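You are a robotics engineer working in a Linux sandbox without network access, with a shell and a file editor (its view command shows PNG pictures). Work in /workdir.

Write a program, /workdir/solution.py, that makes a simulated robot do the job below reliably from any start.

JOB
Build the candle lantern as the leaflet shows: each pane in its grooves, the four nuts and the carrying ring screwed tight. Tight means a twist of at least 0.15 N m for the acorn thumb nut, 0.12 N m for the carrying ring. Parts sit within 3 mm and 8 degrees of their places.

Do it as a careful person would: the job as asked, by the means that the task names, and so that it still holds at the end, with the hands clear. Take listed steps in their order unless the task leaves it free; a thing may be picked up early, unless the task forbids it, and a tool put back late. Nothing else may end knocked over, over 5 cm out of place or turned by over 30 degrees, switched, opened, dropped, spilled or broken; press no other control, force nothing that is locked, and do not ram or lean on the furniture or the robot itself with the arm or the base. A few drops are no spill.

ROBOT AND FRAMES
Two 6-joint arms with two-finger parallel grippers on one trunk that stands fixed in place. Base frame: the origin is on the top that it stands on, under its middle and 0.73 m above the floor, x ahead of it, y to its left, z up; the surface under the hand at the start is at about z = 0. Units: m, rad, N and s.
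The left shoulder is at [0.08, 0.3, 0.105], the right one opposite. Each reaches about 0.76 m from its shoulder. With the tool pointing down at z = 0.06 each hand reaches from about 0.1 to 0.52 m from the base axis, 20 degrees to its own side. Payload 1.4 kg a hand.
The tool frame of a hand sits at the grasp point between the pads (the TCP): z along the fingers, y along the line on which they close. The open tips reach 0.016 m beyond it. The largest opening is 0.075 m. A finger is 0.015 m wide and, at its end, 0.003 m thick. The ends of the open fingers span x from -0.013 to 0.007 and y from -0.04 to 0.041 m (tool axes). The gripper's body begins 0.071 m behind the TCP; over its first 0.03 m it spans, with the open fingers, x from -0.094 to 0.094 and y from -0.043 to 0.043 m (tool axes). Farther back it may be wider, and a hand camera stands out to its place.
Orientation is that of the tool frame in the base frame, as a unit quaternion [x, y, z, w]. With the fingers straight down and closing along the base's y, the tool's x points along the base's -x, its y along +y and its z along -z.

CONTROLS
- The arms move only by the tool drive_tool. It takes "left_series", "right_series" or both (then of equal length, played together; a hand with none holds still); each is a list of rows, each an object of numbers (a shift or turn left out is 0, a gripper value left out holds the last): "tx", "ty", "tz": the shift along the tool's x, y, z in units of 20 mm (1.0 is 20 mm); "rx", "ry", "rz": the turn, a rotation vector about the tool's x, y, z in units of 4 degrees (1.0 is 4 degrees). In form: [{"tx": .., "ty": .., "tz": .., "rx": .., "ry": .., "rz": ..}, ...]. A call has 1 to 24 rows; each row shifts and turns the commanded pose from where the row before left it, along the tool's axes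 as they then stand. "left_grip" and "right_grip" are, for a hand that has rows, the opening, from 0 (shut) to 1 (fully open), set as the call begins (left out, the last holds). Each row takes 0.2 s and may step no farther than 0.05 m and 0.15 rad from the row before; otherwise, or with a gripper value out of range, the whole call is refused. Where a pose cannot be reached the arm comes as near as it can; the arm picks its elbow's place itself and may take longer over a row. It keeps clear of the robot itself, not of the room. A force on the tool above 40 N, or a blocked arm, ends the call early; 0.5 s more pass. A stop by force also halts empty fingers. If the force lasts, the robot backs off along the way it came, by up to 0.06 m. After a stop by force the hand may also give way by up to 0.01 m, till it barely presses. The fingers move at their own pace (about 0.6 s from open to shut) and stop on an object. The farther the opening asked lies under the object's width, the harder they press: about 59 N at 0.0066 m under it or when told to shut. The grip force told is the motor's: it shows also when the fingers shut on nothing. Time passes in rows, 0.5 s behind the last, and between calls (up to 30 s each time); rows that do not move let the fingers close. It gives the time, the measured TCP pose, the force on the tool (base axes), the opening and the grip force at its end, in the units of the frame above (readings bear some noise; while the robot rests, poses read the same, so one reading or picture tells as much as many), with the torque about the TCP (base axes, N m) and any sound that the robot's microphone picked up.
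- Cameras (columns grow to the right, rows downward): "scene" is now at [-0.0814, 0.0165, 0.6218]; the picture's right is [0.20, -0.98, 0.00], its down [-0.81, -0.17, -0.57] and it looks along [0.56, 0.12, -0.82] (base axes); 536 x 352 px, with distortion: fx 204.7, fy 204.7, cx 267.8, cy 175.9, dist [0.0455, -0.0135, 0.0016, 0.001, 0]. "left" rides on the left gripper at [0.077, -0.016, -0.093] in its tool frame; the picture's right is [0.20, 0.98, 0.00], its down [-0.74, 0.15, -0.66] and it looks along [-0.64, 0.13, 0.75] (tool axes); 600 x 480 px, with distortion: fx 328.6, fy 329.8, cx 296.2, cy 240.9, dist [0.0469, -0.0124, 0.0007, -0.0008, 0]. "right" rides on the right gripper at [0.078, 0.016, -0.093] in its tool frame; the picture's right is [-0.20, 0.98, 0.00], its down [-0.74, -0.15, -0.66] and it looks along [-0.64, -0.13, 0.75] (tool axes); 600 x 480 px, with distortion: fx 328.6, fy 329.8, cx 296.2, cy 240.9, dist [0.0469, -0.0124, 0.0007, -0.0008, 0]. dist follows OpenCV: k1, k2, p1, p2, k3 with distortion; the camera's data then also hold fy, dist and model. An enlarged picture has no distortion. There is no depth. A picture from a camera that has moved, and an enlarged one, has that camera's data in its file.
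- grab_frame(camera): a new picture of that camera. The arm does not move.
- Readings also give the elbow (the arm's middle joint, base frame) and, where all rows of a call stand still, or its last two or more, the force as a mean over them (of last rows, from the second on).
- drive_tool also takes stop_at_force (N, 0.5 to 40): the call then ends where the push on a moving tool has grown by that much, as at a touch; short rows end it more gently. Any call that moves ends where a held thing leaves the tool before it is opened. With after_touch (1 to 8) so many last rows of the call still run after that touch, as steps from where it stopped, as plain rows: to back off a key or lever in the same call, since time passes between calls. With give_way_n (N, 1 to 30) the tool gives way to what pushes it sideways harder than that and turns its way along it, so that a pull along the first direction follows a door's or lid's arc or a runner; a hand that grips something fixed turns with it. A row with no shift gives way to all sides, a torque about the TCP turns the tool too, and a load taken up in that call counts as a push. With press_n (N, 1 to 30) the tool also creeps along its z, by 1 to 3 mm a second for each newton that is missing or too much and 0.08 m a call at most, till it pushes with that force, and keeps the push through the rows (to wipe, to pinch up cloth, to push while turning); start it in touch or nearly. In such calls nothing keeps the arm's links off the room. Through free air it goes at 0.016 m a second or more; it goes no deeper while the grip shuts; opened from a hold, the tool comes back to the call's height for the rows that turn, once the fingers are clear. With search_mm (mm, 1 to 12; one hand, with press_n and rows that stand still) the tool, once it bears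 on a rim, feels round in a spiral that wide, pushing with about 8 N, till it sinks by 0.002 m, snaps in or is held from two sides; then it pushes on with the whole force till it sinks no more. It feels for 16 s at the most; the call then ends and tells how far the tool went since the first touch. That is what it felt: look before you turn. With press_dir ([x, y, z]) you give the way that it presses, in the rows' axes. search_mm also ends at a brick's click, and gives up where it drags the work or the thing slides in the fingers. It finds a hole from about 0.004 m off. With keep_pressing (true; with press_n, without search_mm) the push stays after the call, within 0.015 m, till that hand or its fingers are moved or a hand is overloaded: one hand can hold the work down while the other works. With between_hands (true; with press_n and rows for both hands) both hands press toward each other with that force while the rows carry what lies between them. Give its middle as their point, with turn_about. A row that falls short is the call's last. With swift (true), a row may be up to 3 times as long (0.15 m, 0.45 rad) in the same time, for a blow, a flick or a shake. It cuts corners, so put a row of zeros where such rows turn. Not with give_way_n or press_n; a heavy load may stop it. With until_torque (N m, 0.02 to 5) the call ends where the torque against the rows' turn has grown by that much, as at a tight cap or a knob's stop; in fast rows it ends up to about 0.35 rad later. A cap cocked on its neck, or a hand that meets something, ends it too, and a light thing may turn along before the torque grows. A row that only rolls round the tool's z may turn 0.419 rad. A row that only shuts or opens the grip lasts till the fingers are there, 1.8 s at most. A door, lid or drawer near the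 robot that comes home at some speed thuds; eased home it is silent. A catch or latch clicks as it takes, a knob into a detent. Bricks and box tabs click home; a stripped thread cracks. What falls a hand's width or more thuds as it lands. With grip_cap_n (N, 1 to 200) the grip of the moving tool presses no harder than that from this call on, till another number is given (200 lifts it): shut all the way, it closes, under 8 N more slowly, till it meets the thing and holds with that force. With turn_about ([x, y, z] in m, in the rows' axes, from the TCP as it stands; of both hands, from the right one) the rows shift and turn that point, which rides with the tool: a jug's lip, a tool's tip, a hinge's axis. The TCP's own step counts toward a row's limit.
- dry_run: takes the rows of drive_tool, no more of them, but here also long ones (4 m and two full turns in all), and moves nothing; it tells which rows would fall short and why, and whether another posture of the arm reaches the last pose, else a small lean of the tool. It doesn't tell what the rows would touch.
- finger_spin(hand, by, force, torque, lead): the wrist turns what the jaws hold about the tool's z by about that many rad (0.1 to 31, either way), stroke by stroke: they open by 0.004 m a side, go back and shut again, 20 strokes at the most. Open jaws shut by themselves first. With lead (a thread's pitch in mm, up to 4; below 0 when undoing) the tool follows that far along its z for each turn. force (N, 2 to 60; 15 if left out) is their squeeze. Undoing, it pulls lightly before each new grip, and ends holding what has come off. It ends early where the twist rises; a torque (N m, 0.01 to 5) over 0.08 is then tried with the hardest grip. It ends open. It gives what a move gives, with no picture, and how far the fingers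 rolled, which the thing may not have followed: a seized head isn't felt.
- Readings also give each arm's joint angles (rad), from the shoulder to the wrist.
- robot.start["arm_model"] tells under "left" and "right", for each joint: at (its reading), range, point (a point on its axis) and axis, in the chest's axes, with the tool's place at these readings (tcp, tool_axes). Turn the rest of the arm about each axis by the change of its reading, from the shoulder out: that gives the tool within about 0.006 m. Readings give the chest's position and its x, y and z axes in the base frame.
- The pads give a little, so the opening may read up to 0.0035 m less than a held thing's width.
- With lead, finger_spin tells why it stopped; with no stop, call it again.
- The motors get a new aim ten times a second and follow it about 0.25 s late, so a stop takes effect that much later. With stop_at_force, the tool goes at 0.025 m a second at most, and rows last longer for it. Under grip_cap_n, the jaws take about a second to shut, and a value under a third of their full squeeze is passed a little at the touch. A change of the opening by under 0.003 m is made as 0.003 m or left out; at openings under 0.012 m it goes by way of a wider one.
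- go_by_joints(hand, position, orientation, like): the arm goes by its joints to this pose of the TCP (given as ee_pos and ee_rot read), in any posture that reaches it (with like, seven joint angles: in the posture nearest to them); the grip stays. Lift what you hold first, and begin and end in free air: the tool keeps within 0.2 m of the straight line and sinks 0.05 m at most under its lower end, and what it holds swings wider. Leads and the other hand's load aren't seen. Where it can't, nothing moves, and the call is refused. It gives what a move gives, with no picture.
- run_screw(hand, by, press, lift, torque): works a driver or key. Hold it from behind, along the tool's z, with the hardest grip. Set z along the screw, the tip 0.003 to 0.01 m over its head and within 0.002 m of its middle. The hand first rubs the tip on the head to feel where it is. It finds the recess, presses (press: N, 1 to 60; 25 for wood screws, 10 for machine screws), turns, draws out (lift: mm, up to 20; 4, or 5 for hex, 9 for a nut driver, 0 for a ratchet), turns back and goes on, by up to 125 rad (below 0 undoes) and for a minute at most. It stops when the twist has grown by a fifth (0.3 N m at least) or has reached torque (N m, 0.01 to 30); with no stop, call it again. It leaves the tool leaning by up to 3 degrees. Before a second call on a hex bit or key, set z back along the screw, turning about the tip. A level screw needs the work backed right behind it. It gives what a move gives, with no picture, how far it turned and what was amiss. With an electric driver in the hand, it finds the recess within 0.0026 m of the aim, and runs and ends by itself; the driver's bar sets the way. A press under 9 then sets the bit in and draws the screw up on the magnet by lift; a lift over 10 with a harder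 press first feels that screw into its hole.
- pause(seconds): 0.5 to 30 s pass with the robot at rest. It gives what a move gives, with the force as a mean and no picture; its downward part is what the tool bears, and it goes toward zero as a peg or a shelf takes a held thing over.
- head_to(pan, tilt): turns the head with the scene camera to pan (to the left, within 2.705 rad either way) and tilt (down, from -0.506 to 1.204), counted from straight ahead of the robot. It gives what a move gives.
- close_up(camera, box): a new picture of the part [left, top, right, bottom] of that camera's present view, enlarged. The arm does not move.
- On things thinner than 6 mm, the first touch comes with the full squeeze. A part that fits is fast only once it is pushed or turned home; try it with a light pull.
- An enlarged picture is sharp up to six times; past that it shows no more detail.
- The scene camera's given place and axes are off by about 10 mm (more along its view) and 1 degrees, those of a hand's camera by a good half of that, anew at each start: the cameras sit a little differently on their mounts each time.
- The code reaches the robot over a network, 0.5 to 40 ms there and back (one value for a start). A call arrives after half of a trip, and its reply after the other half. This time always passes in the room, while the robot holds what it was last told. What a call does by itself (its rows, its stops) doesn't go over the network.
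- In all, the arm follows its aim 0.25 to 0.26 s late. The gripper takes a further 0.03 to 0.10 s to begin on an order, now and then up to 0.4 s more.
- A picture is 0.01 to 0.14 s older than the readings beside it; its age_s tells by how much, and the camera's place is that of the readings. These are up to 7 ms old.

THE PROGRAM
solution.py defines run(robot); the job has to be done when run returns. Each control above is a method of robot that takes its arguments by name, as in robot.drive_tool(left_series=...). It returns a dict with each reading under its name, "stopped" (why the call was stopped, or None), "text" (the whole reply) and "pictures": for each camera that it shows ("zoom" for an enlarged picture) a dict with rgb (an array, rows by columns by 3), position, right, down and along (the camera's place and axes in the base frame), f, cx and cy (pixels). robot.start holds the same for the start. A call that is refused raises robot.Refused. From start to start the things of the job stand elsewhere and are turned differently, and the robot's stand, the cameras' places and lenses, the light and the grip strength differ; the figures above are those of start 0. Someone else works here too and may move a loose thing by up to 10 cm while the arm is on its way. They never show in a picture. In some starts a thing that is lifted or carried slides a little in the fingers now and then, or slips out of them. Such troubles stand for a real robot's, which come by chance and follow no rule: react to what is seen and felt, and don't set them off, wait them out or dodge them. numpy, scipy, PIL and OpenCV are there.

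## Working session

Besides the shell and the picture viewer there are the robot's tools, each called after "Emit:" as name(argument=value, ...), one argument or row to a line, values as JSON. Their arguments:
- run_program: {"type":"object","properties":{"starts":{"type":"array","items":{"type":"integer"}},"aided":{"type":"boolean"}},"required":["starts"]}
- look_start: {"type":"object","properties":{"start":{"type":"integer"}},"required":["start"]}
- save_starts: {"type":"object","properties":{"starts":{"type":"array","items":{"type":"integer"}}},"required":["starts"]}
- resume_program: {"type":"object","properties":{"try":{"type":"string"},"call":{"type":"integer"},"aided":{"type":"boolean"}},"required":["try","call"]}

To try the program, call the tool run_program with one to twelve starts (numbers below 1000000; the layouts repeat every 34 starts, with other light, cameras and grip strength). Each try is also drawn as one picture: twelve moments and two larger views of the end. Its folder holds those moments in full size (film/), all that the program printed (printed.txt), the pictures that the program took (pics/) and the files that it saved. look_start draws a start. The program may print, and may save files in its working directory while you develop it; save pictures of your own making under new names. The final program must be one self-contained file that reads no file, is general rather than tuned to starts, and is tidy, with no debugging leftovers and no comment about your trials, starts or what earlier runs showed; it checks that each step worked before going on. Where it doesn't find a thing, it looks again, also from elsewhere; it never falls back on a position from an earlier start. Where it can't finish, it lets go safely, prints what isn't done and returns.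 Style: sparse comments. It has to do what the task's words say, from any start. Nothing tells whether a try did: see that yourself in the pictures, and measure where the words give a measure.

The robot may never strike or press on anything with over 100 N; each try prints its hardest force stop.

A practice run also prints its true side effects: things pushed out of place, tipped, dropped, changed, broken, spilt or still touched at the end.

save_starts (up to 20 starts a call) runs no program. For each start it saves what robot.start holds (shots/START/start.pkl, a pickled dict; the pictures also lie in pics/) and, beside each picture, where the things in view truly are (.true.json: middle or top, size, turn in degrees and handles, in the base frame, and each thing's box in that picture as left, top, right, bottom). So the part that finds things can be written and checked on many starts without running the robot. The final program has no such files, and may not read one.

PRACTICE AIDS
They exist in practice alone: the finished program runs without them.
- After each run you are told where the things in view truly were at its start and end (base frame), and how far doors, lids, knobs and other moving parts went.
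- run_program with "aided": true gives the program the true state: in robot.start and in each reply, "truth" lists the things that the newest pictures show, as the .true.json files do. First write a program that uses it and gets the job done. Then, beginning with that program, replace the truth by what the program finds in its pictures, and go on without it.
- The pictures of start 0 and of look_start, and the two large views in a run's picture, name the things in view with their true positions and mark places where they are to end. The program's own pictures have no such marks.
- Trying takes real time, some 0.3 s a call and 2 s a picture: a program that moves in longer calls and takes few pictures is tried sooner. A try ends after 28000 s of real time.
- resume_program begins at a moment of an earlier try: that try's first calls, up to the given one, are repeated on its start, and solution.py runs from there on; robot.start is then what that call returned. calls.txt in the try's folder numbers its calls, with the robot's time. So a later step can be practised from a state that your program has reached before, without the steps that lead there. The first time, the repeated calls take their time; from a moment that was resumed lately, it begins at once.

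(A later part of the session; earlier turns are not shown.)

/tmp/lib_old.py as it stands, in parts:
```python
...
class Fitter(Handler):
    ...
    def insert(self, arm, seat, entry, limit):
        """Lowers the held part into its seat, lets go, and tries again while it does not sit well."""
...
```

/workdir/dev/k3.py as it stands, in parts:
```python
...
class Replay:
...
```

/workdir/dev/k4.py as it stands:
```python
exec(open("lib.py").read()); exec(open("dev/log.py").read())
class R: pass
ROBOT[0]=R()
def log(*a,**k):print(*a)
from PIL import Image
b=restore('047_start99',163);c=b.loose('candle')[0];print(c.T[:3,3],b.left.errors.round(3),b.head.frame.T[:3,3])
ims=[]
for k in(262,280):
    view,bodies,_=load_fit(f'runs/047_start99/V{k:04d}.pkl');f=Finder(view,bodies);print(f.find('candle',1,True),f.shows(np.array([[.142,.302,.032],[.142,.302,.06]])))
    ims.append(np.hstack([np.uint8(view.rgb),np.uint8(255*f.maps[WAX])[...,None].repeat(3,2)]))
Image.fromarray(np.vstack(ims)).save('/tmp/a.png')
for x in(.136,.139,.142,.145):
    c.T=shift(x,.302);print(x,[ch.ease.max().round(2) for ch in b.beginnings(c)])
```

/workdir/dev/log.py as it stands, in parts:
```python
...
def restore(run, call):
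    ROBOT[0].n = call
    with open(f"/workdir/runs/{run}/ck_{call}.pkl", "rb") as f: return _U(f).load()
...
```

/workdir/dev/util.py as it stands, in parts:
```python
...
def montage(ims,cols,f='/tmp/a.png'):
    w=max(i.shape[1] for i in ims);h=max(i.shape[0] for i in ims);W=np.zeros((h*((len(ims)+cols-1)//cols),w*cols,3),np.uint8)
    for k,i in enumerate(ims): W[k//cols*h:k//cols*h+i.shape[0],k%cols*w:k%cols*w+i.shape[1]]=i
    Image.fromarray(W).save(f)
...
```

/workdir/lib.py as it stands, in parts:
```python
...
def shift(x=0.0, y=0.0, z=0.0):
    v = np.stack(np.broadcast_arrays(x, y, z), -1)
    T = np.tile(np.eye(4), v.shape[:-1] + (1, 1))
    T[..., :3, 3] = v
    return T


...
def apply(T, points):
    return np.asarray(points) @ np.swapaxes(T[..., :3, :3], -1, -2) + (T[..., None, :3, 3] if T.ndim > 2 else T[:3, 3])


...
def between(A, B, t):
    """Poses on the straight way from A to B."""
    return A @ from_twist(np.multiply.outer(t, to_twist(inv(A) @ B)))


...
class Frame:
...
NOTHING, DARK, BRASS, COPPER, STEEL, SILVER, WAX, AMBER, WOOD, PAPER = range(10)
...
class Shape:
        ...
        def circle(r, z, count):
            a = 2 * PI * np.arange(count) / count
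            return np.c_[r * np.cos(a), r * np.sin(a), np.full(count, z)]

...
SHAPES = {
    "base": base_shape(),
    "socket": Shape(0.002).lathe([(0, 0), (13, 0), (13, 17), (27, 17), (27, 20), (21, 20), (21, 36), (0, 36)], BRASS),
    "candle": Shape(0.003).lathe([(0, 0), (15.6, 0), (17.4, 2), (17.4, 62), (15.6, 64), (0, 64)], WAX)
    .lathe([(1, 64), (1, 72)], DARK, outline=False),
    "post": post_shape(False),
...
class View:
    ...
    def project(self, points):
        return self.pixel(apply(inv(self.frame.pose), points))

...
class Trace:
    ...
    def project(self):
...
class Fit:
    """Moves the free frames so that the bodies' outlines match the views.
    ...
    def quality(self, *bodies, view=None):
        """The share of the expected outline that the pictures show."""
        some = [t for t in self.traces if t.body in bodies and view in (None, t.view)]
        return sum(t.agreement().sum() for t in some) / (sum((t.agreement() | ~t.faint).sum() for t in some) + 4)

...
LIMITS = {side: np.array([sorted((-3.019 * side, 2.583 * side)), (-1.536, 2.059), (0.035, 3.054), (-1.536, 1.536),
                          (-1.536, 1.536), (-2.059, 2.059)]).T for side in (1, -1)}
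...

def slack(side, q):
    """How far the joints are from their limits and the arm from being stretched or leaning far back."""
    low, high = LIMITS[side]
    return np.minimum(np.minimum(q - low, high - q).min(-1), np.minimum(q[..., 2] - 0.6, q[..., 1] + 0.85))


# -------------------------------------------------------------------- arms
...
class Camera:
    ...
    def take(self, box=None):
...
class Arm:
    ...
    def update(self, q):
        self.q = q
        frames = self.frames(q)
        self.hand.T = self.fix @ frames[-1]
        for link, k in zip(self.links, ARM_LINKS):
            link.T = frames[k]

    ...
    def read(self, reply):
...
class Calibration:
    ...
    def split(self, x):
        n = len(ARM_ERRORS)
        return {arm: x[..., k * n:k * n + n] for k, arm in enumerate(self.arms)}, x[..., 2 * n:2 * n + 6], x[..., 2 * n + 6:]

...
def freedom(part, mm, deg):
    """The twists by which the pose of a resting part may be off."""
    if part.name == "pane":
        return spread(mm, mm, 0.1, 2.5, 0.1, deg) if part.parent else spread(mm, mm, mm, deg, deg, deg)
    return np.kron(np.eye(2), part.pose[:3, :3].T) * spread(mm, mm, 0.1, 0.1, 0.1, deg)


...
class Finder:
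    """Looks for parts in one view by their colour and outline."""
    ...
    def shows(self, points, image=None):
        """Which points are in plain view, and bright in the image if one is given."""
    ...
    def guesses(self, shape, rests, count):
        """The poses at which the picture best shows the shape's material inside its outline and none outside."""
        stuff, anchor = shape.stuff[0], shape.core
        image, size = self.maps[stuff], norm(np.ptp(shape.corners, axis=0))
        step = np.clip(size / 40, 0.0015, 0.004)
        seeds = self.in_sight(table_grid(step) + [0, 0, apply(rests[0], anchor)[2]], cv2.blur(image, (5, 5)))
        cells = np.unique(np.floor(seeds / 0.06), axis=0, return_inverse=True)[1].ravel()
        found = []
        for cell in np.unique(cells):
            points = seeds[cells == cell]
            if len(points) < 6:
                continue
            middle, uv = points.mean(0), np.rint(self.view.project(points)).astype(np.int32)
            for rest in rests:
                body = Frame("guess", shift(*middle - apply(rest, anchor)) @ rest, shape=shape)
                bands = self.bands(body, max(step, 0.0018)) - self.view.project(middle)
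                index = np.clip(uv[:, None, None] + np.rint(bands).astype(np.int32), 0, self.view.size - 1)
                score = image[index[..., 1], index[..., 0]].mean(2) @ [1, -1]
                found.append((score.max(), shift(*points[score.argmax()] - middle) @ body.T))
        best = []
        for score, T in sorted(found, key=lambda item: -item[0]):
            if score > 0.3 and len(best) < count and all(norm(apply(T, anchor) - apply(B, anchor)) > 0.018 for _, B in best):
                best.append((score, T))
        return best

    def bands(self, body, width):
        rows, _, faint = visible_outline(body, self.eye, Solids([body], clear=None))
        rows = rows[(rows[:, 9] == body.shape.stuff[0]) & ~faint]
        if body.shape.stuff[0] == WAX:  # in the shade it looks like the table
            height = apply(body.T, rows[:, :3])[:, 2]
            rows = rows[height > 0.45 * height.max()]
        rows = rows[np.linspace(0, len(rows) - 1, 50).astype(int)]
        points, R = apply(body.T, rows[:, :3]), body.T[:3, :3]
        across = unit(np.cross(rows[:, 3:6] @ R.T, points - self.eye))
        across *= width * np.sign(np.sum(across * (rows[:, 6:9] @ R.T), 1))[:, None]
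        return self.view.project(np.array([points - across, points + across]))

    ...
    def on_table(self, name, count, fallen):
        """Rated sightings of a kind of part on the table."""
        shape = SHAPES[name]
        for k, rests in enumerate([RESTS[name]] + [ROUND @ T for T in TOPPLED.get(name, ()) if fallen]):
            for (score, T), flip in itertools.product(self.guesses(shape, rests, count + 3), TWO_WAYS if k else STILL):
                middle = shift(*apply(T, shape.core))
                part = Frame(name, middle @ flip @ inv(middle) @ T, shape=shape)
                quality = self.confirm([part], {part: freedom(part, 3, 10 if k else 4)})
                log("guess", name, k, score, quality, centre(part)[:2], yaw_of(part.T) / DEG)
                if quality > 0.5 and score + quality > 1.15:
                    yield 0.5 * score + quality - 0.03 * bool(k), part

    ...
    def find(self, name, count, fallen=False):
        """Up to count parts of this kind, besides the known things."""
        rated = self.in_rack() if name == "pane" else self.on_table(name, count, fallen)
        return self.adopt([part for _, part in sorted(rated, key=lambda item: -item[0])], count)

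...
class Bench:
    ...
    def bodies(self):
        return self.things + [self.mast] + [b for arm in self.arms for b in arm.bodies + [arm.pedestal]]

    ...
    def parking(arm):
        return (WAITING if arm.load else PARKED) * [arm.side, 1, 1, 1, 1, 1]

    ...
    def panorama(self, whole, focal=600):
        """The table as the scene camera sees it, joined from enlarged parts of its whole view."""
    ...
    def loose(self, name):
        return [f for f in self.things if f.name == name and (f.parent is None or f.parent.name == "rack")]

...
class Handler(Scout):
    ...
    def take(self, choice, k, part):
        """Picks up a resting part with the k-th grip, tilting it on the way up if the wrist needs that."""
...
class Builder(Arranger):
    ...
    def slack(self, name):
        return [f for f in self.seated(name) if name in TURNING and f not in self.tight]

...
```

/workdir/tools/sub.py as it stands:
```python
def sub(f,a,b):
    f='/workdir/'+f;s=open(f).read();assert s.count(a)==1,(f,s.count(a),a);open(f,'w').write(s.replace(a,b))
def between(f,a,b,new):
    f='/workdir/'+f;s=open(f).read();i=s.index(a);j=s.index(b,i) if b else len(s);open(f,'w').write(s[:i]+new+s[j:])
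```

View /tmp/a.png

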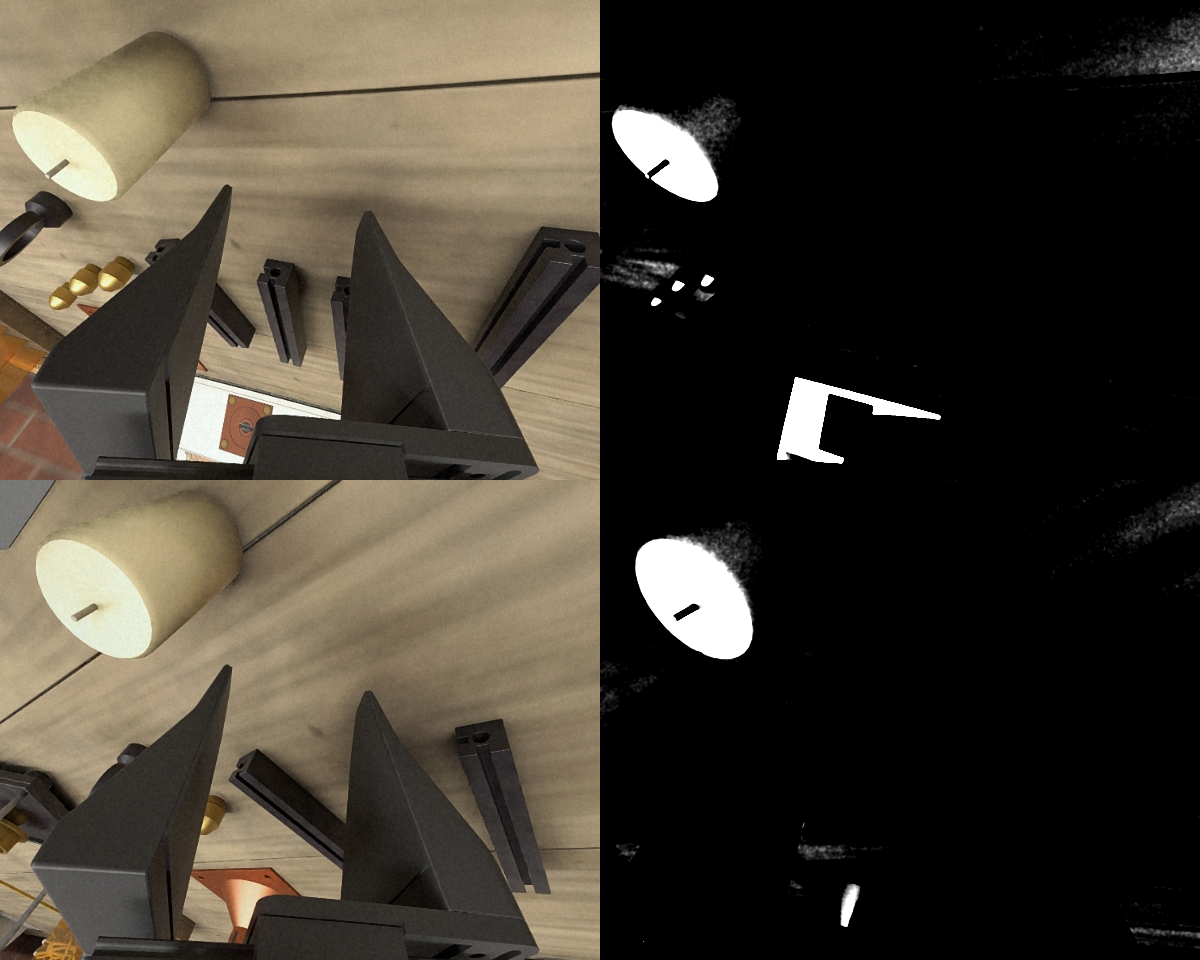

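```bash
cd /workdir; python3 - <<'E'
import sys; sys.path.insert(0,'tools')
from sub import *
f='src/50_detect.py'
sub(f,'''        stuff, anchor = shape.stuff[0], shape.core
''','''        stuff = shape.stuff[0]
        anchor = shape.core * (1.9 if stuff == WAX else 1)  # in the shade only a candle's top stands out
''')
sub(f,'''== WAX:  # in the shade it looks like the table
''','''== WAX:
''')
sub(f,'''                middle = shift(*apply(T, shape.core))''','''                middle = shift(*apply(T, shape.core))''')
f='src/35_kin.py'
between(f,'def slack(side, q):','    return np.minimum(np.minimum(q - low','''def slack(side, q):
    """How far the joints are from their limits, and the arm from being stretched, leaning far back or singular."""
    low, high = LIMITS[side]
    upper, fore, hand = np.moveaxis(np.cumsum(q[..., 1:4], -1), -1, 0)
    wrist_out = 0.02 + 0.2641 * np.sin(upper) + 0.245 * np.sin(fore) - 0.06 * np.cos(fore) + 0.0741 * np.sin(hand)
''')
sub(f,'    return np.minimum(np.minimum(q - low, high - q).min(-1), np.minimum(q[..., 2] - 0.6, q[..., 1] + 0.85))','    return np.min([np.minimum(q - low, high - q).min(-1), q[..., 2] - 0.6, upper + 0.85, 6 * (wrist_out - 0.05)], 0)')
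E
./build.sh; python3 dev/k4.py; cat > dev/k5.py <<'E'
from k3 import *
exec(open("dev/log.py").read().split("class _P")[0].split("def log(")[0]) if 0 else None
E
cat > /tmp/t.py <<'E'
exec(open("lib.py").read()); exec(open("dev/log.py").read())
class R: pass
ROBOT[0]=R()
import sys;sys.path.insert(0,'dev')
from k3 import Replay,montage,Image
from util import overlay as ov
def log(*a,**k):print(*a) if a[0]!='guess' or a[1]=='candle' else None
b=restore('047_start99',163);b.head.robot=Replay('047_start99',165);print(b.head.robot.files[:3])
for a in b.arms:a.update(b.parking(a))
whole=b.head.take();known=[f for f in b.bodies() if f.name!='candle'];f=Finder(b.panorama(whole),known);print(f.find('candle',1,True))
c=Frame('candle',shift(.142,.302),shape=SHAPES['candle']);fit=Fit([f.view],[[c]],{c:freedom(c,3,3)},known);print(fit.quality(c),c.T[:3,3],f.shows(np.array([[.142,.302,z] for z in(.01,.03,.06)])))
im=ov(fit,f.view)
for o in b.loose('leaflet')+[b.left.pedestal,b.left.links[0]]:
    for p in f.view.project(apply(o.pose,o.shape.cloud)):cv2.circle(im,tuple(np.int32(p)),1,(0,0,255))
montage([im[:,:800],np.uint8(255*f.maps[WAX])[:,:800,None].repeat(3,2)],2)
E
python3 /tmp/t.py
```

```text
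[ 0.13  0.31 -0.  ] [-0.01 -0.01  0.01 -0.04  0.04 -0.04  0.    0.   -0.    0.01  0.01  0.   -0.01  0.    0.    0.01 -0.01 -0.01 -0.    0.    0.    0.    0.01 -0.01] [-0.08  0.    0.61]
guess candle 0 0.5511783957481384 0.8375 [0.14 0.3 ] -3.7302696570968044
guess candle 0 0.3732832670211792 0.11363636363636363 [0.41 0.22] 0.002791154967313435
guess candle 0 0.36782243847846985 0.2 [0.35 0.32] 0.003873687769169022
guess candle 1 0.7038441449403763 0.5352112676056338 [0.48 0.29] 28.91024355229664
guess candle 1 0.7038441449403763 0.5070422535211268 [0.48 0.29] -150.60378535776246
guess candle 1 0.5108416378498077 0.4691358024691358 [0.5  0.26] 33.66129807922456
guess candle 1 0.5108416378498077 0.4691358024691358 [0.5  0.26] -145.54762602547956
guess candle 1 0.4788297675549984 0.17721518987341772 [0.18 0.23] -96.8897253561356
guess candle 1 0.4788297675549984 0.2375 [0.18 0.23] 82.35178330878857
guess candle 1 0.4722103571984917 0.21428571428571427 [0.16 0.22] 139.44663338149246
guess candle 1 0.4722103571984917 0.3064516129032258 [0.17 0.21] -21.162721832688035
[<__main__.Frame object at 0x7f939c369a90>] [False False]
guess candle 0 0.5957404375076294 0.6790123456790124 [0.14 0.3 ] 4.188922490135577
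guess candle 1 0.4512428343296051 0.1728395061728395 [0.15 0.24] -127.76041425162182
guess candle 1 0.4512428343296051 0.14634146341463414 [0.15 0.24] 56.8217133908886
guess candle 1 0.43135809898376465 0.32727272727272727 [0.13 0.25] 61.20285526921968
guess candle 1 0.43135809898376465 0.2857142857142857 [0.13 0.26] -133.0331968728137
guess candle 1 0.3216856122016907 0.1506849315068493 [0.15 0.25] -71.15038443958724
guess candle 1 0.3216856122016907 0.1388888888888889 [0.15 0.25] 107.93113682311692
[<__main__.Frame object at 0x7f939c368c90>] [False False]
0.136 [0.03, 0.0]
0.139 [0.19, 0.0]
0.142 [0.28, 0.0]
0.145 [0.44, 0.0]
['/workdir/runs/047_start99/pics/165_zoom', '/workdir/runs/047_start99/pics/173_zoom', '/workdir/runs/047_start99/pics/174_left']
guess candle 0 0.3386327028274536 0.16071428571428573 [0.42 0.01] 0.000630253367765442
guess candle 0 0.33592134714126587 0.06666666666666667 [0.41 0.16] 0.0010708346379076064
guess candle 1 0.6574989557266235 0.3090909090909091 [0.44 0.15] -3.75189112782996
guess candle 1 0.6574989557266235 0.4074074074074074 [0.43 0.15] -179.5004155346729
guess candle 1 0.6520402133464813 0.4230769230769231 [0.43 0.15] -179.739859010169
guess candle 1 0.6520402133464813 0.3018867924528302 [0.44 0.15] -4.099356118059881
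guess candle 1 0.47898077964782715 0.13513513513513514 [0.45 0.03] -5.487723023875477
guess candle 1 0.47898077964782715 0.20588235294117646 [0.45 0.03] 177.3773401985488
guess candle 1 0.34772470593452454 0.06451612903225806 [0.47 0.01] 167.31201710907348
guess candle 1 0.34772470593452454 0.08928571428571429 [0.44 0.02] -18.2718312584898
[]
0.0 [0.14 0.3  0.  ] [False False False]
```

View /tmp/a.png

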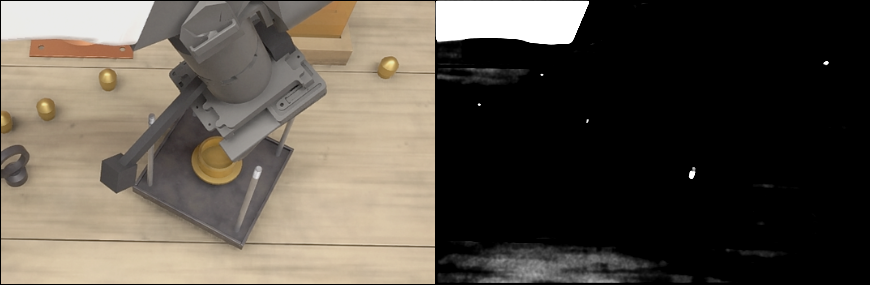

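```bash
cd /workdir; ls runs/047_start99/pics/*.png | head -14 | tr '\n' ' '; sed -i "s/Replay('047_start99',165)/Replay('047_start99',10)/" /tmp/t.py; python3 /tmp/t.py | tail -12
```

```text
runs/047_start99/pics/000_left.png runs/047_start99/pics/000_right.png runs/047_start99/pics/000_scene.png runs/047_start99/pics/008_scene.png runs/047_start99/pics/009_scene.png runs/047_start99/pics/010_zoom.png runs/047_start99/pics/011_zoom.png runs/047_start99/pics/012_zoom.png runs/047_start99/pics/013_zoom.png runs/047_start99/pics/014_zoom.png runs/047_start99/pics/015_zoom.png runs/047_start99/pics/016_zoom.png runs/047_start99/pics/018_zoom.png runs/047_start99/pics/022_zoom.png ['/workdir/runs/047_start99/pics/010_zoom', '/workdir/runs/047_start99/pics/011_zoom', '/workdir/runs/047_start99/pics/012_zoom']
[]
0.0 [0.14 0.3  0.  ] [False False False]
```

View /tmp/a.png

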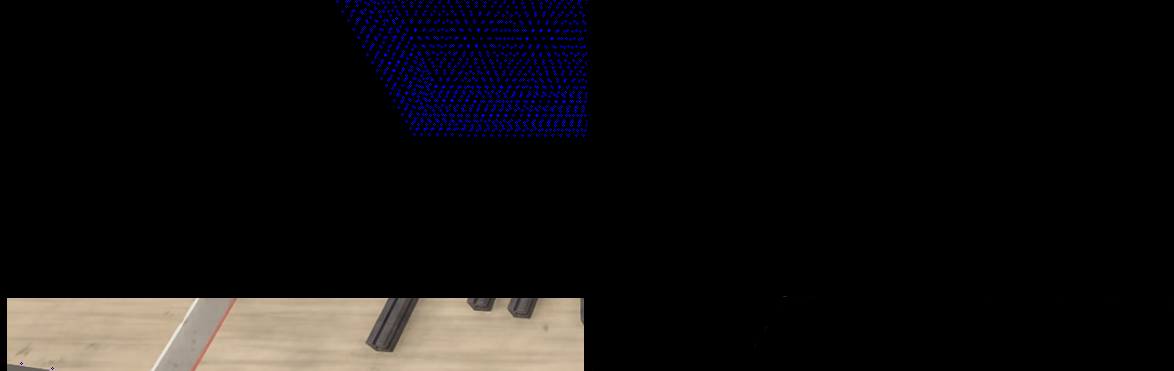

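```bash
cd /workdir && wc -l src/*.py && cat src/60_bench.py
```

```text
   152 src/10_geom.py
   250 src/20_shapes.py
   299 src/30_vision.py
    40 src/35_kin.py
   287 src/40_arm.py
   222 src/50_detect.py
   311 src/60_bench.py
    71 src/65_scout.py
   431 src/70_handle.py
   194 src/75_fit.py
   110 src/77_screw.py
   183 src/78_site.py
   170 src/80_job.py
  2720 total
# ------------------------------------------------------------ moving about

PARKED = np.array([2.2, 0.3, 1.2, 0.9, 0, 0])
WAITING = np.array([0.2, -0.1, 1.3, 1.3, 0, 0])
FOLDED = np.array([0, -0.4, 1.3, 1.35, 0, 0])
NUDGES = np.array([(0.02, 0, 0.02), (-0.01, 0.017, 0.02), (-0.01, -0.017, 0.02)])
LEVERS = np.array([0.5, 0.5, 0.45, 0.28, 0.2, 0.12])
VARIETY = np.array([1.5, 1.3, 1, 1, 1.2, 0.7])


def above(T, height):
    return shift(z=height) @ T


def cloud_of(frames):
    return np.vstack([apply(f.pose, f.shape.cloud) for f in frames])


def sampled(corners, step=0.012):
    """Joint angles along a path with these corners."""
    length = np.r_[0, np.cumsum(norm(np.diff(corners, axis=0) * LEVERS) + 1e-9)]
    at = np.union1d(np.arange(0, length[-1], step), length)
    return np.column_stack([np.interp(at, length, column) for column in np.transpose(corners)])


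def free_share(starts, targets, free):
    """The share of each straight joint path that is free, from its start on."""
    counts = (norm((targets - starts) * LEVERS) / 0.012).astype(int) + 1
    reached = counts.copy()
    for stride in (5, 1):
        path = np.repeat(np.arange(len(counts)), reached // stride)
        step = np.concatenate([np.arange(stride - 1, count, stride) for count in reached])
        if len(path):
            blocked = ~free(starts[path] + (targets - starts)[path] * ((step + 1) / counts[path])[:, None])
            np.minimum.at(reached, path[blocked], step[blocked])
    return reached / counts


def connect(ends, free, rng):
    """The corners of a free joint path, found by growing a tree of paths from either end."""
    trees = [[[end]] for end in ends]
    for _ in range(40):
        fresh, tree = trees[0][-25:], trees[1]
        goals, tips = (np.array([path[-1] for path in paths]) for paths in (fresh, tree))
        apart = cdist(goals * LEVERS, tips * LEVERS)
        some = np.argsort(apart.min(1))[:10]
        nearest = apart[some].argmin(1)
        for i, j, share in zip(some, nearest, free_share(goals[some], tips[nearest], free)):
            if share == 1:
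                corners = np.array(fresh[i] + tree[j][::-1])
                return corners if np.all(corners[0] == ends[0]) else corners[::-1]
        upward = rng.uniform(0.05, 0.8, (30, 1)) * rng.normal((0, -0.4, -0.4, 0, 0, 0), 1, (30, 6))
        targets = rng.choice(np.r_[tips, ends], 30) + upward
        nearest = cdist(targets * LEVERS, tips * LEVERS).argmin(1)
        for j, target, share in zip(nearest, targets, free_share(tips[nearest], targets, free)):
            if share > 0:
                tree.append(tree[j] + [tips[j] + 0.85 * share * (target - tips[j])])
        trees.reverse()
    return None


def shortened(corners, free):
    """The shortest free path over points of this one."""
    if len(corners) == 2:
        return corners
    points = sampled(corners, norm(np.diff(corners, axis=0) * LEVERS).sum() / 9)
    i, j = np.triu_indices(len(points), 2)
    lengths = np.triu(cdist(points * LEVERS, points * LEVERS) + 0.03, 1)
    lengths[i, j] *= free_share(points[i], points[j], free) == 1
    before, path = dijkstra(lengths, indices=0, return_predecessors=True)[1], [len(points) - 1]
    while path[0]:
        path.insert(0, before[path[0]])
    return points[path]


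class Bench:
    """The robot and what it knows of the things around it."""

    def __init__(self, robot):
        self.robot = robot
        self.left, self.right = self.arms = Arm(robot, "left", 1), Arm(robot, "right", -1)
        self.head = Camera(robot, "scene", Frame("scene camera"))
        self.mast = Frame("mast", shape=MAST)
        self.base, self.things = None, []
        self.lost = {}
        self.watching = False
        self.goal, self.shunned = None, []
        self.rng = np.random.default_rng(1)

    def other(self, arm):
        return self.right if arm is self.left else self.left

    def bodies(self):
        return self.things + [self.mast] + [b for arm in self.arms for b in arm.bodies + [arm.pedestal]]

    def obstacles(self, arm, ignore=(), with_other=True):
        other = self.other(arm)
        frames = [f for f in self.things if f not in ignore and f is not arm.load] + [self.mast]
        return np.r_[cloud_of(frames + (other.bodies if with_other else [])), apply(other.pedestal.pose, FENCE.cloud)]

    def route(self, arm, goal, gap):
        """A joint path that gains room and height as it leaves its ends."""
        points = self.obstacles(arm)
        load = arm.load and (arm.load.shape, inv(arm.hand.pose) @ arm.load.pose)
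        ends = np.array([arm.q, goal])
        room, heights = np.minimum(arm.clearance(ends, points, gap, load), FAR), chain(arm.side, ends)[-1][:, 2, 3]

        def free(q):
            away = cdist(q * LEVERS, ends * LEVERS)
            good = slack(arm.side, q) > min(0.03, slack(arm.side, ends).min() - 0.001)
            good &= chain(arm.side, q)[-1][:, 2, 3] > np.minimum((heights + 0.2 * away).min(1), 0.12) - 0.01
            needed = np.minimum((room - 0.3 * abs(room) + 0.12 * away).min(1), 0.019) - 0.001
            if good.any():
                good[good] = arm.clearance(q[good], points, gap, load) > needed[good]
            return good

        corners = connect(ends, free, self.rng)
        return None if corners is None else sampled(shortened(corners, free))

    def travel(self, arm, goal, gap=None, right_of_way=True):
        """Goes to these joint angles on a path that keeps clear of everything."""
        if norm((goal - arm.q) * LEVERS) < 0.002 and gap is None:
            return
        arm.fix = np.eye(4)
        arm.update(arm.q)
        width = max(arm.gap, gap or 0)
        path, other = self.route(arm, goal, width), self.other(arm)
        if path is None and right_of_way and not self.is_parked(other):
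            self.travel(other, self.parking(other), right_of_way=False)
            path = self.route(arm, goal, width)
        if path is None:
            raise Trouble(f"the {arm.name} arm finds no free way")
        arm.lag = np.zeros(6)
        if arm.play(path[1:], 0.7 if arm.load else 1.0, gap=gap):
            raise Trouble(f"the {arm.name} arm falls short")

    @staticmethod
    def parking(arm):
        return (WAITING if arm.load else PARKED) * [arm.side, 1, 1, 1, 1, 1]

    def is_parked(self, arm):
        return abs(arm.q - self.parking(arm)).max() < 0.1

    def park(self, arm):
        if not self.is_parked(arm):
            self.travel(arm, self.parking(arm))

    def clear_the_view(self):
        """Leaves the start pose upward and swings round folded, before anything is known of the room."""
        for arm in self.arms:
            t = np.linspace(0, 1, 21)[1:]
            place = flat(*arm.hand.pose[:2, 3], arm.q[0], arm.hand.pose[2, 3])
            tilt = turn(Y, -30 * DEG * np.clip(1.15 * t - 0.15, 0, 1))
            rising = arm.joints(above(place, (0.24 - place[2, 3]) * t) @ tilt @ inv(place) @ arm.hand.pose)
            folded = [np.r_[q[0], FOLDED[1:]] for q in (rising[-1], self.parking(arm))]
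            arm.play(np.r_[rising, sampled([rising[-1], *folded, self.parking(arm)])])
            self.park(arm)
        self.robot.head_to(pan=0.0, tilt=1.05)
        view = self.head.take()
        self.head.frame.T = view.told
        self.left.wall = self.right.wall = Finder(view, self.bodies()).find_wall()

    def panorama(self, whole, focal=600):
        """The table as the scene camera sees it, joined from enlarged parts of its whole view."""
        uv = np.clip(whole.project(WORKSPACE), 0, whole.size)
        low, high, tile = uv.min(0), uv.max(0), whole.size * whole.f[0] / focal * 1.1
        counts = np.ceil((high - low - 6) / (tile - 6)).astype(int)
        first = np.floor((low - whole.centre) / whole.f * focal)
        size = np.ceil((high - low) / whole.f * focal).astype(int)
        rgb = np.zeros((size[1], size[0], 3), np.uint8)
        for corner in np.column_stack(grid(*map(np.linspace, low, high - tile, counts))):
            view = self.head.take(np.r_[corner, corner + tile])
            scale = focal / view.f[0]
            matrix = np.c_[scale * np.eye(2), -scale * view.centre - first]
            (u0, v0), (u1, v1) = corner.astype(int), (corner + tile).astype(int)
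            gain = np.median(whole.rgb[v0:v1, u0:u1], (0, 1)) / np.median(view.rgb, (0, 1))
            evened = np.clip(view.rgb * gain, 0, 255).astype(np.uint8)
            covered = cv2.warpAffine(np.full(evened.shape[:2], 255, np.uint8), matrix, size) == 255
            rgb[covered] = cv2.warpAffine(evened, matrix, size)[covered]
        axes = dict(zip(("right", "down", "along", "position"), view.told[:3].T))
        return View(dict(rgb=rgb, f=focal, cx=-first[0], cy=-first[1], **axes), self.head.frame)

    def vantages(self, arm, point, distances, roll, stray=0):
        """Joint angles at which the hand camera sees the point past the fingertips, straying so far from their middle."""
        offset, count = point - SHOULDER[arm.side][:3, 3], 60000 if stray else 8000
        heading = np.arctan2(offset[1], offset[0]) + self.rng.uniform(-1, 1, count) * max(roll, 1.5)
        poses = tool(heading, self.rng.uniform(-0.2, 1.7, count)) @ turn(Z, self.rng.uniform(-roll, roll, count))
        camera = poses @ arm.camera.frame.T
        rays = unit([0, -0.33, 1] + stray * self.rng.uniform(-1, 1, (count, 3)) * [1, 0.3, 0])
        poses[:, :3, 3] = point - (camera[:, :3, :3] @ rays[..., None])[..., 0] * self.rng.uniform(*distances, (count, 1))
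        poses[:, :3, 3] -= camera[:, :3, 3]
        q = arm.joints(poses)
        return q[slack(arm.side, q) > 0.08]

    def sight(self, calibration, arm, target, doubt):
        """Fits a picture of the target, taken with the arm's camera or else the scene's, and adds it to the calibration."""
        view = (arm.camera if arm else self.head).look(apply(target.pose, target.shape.corners))
        free = {arm.hand: doubt * spread(3, 3, 3, 0.8, 0.8, 0.8)} if arm else {self.head.frame: HEAD_ERRORS}
        fit = Fit([view], [[target]], free, self.bodies())
        good = fit.quality(target) > 0.55
        log("sight", arm and arm.name, target.name, fit.quality(target), fit.x, fit=fit, keep=not good)
        if good:
            calibration.add(arm, target, fit.information(view, target))
        fit.undo()
        if calibration.sightings:
            self.misses = calibration.solve()
        return good

    def tour(self, arm, targets, count):
        """Very different postures from which the arm sees each of the targets, the most common one first."""
        points, stops = np.vstack([self.obstacles(arm) + d for d in NUDGES]), []
        for target, wanted in ((targets[-1], count // 3), (targets[0], count), (targets[-1], count)):
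            q = self.vantages(arm, apply(target.pose, [0, 0, 0.04]), (0.23, 0.36), 1.5)
            hands = arm.frames(q)[-1]
            eyes = (hands @ arm.camera.frame.T)[:, :3, 3]
            q = q[(eyes[:, 2] > 0.12) & (hands[:, 2, 3] > 0.08) & (hands[:, 0, 3] < 0.5) & (q[:, 1] > -0.6)][:1500]
            q = q[arm.clearance(q, points) > 0.022]
            while len(q) and len(stops) < wanted:
                apart = norm((q[:, None] - ([stop[0] for stop in stops] or np.median(q, 0))) * VARIETY).min(1)
                if stops and apart.max() < 0.5:
                    break
                stops.append((q[apart.argmax() if stops else apart.argmin()], target))
        return stops

    def stays(self, target):
        """Whether the scene camera still shows the target in its place."""
        view, before = self.head.look(apply(target.pose, target.shape.corners)), target.T
        fit = Fit([view], [[target]], {target: freedom(target, 3, 2)}, self.bodies())
        moved = norm((target.T - before)[:3, 3])
        log("stays", target.name, fit.quality(target), moved * 1000)
        fit.undo()
        return fit.quality(target) > 0.5 and moved < 0.005

    def calibrate(self):
        for arm in self.arms:
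            arm.correct(np.zeros(len(ARM_ERRORS)))
        self.survey()
        targets = [self.base] + self.loose("roof")
        calibration = Calibration(self.arms, self.head, targets)
        watched = [target for target in targets if self.sight(calibration, None, target, 1)]
        for arm in self.arms:
            fit = Fit([arm.camera.whole], [arm.fingers], {arm.camera.frame: ARM_ERRORS[18:] * 1.3})
            if fit.quality(*arm.fingers) > 0.6:
                calibration.add_mount(arm, fit.information(arm.camera.whole, *arm.fingers))
            else:
                fit.undo()
            stops, seen = self.tour(arm, targets, 9), 0
            while stops:
                q, target = stops.pop(np.argmin([norm((q - arm.q) * LEVERS) for q, _ in stops]) if seen else 0)
                self.travel(arm, q)
                seen += self.sight(calibration, arm, target, (4, 2.5, 2, 1.5)[min(seen, 3)])
            self.park(arm)
            if seen < 5 or not all(map(self.stays, watched)):
                raise Trouble(f"the {arm.name} camera does not find the base and the roof in their places")
        self.survey()

    def loose(self, name):
        return [f for f in self.things if f.name == name and (f.parent is None or f.parent.name == "rack")]

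    def seated(self, name):
        return [f for f in self.things if f.name == name and f.parent is self.base]

    def survey(self):
        """Finds the base and everything that is neither built in nor held. What is not seen stays as last seen."""
        for arm in self.arms:
            self.park(arm)
        slots = [SLOTS[np.argmin([norm((slot - f.T)[:3, 3]) for slot in SLOTS])] for f in self.loose("pane") if f.parent]
        racks, leaflets = self.loose("rack"), self.loose("leaflet")
        earlier = [f for f in self.things if f in self.loose(f.name)]
        things = [f for f in self.things if f not in earlier]
        whole, known = self.head.take(), [f for f in self.bodies() if f not in earlier and f.parent is not self.base]
        leaflets = Finder(whole, known).find_leaflet(self.left.wall) or leaflets
        finder = Finder(self.panorama(whole), known + leaflets)
        things += leaflets + [self.find_base(finder)]
        things += finder.find_rack(slots if racks else SLOTS, racks) or finder.adopt(racks, 1)
        for name, count in COUNTS.items():
            missing = count - sum(f.name == name for f in things)
            if missing > 0:
                found = finder.find(name, missing, name in self.lost)
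                unseen = [f for f in earlier if f.name == name and f is not self.lost.get(name)]
                unseen.sort(key=lambda f: finder.shows(centre(f)[None])[0])
                things += found + finder.adopt(unseen, missing - len(found))
        self.things = things
        log("survey", {name: len(self.loose(name)) for name in COUNTS})

    def find_base(self, finder):
        if self.base is None:
            found = finder.find("base", 1)
            if not found:
                raise Trouble("the lantern base is nowhere to be seen")
            self.base = found[0]
            Fit([finder.view], [found], {self.head.frame: HEAD_ERRORS, self.base: freedom(self.base, 3, 2)})
            return self.base
        base, before = self.base, self.base.T
        lantern = [base] + [f for f in self.things if f.parent is base]
        for wide in (False, True):
            places = [before]
            if wide:
                places = list(before @ turn(Z, degrees(-40, 40, 10)))
                places += [T @ quarter for _, T in finder.guesses(base.shape, RESTS["base"], 2) for quarter in FOUR_WAYS]
            rated = []
            for base.T in places:
                quality = finder.confirm(lantern, {base: freedom(base, 3 + 3 * wide, 2 + 2 * wide)})
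                rated.append((quality - 0.03 * abs(wrap(yaw_of(base.T) - yaw_of(before))), base.T))
            quality, base.T = max(rated, key=lambda item: item[0])
            log("base", wide, quality, mmdeg(to_twist(inv(before) @ base.T)))
            if quality > (0.5 if wide else 0.65):
                finder.known += lantern
                return base
        base.T = before
        raise Trouble("the lantern is nowhere to be seen")
```

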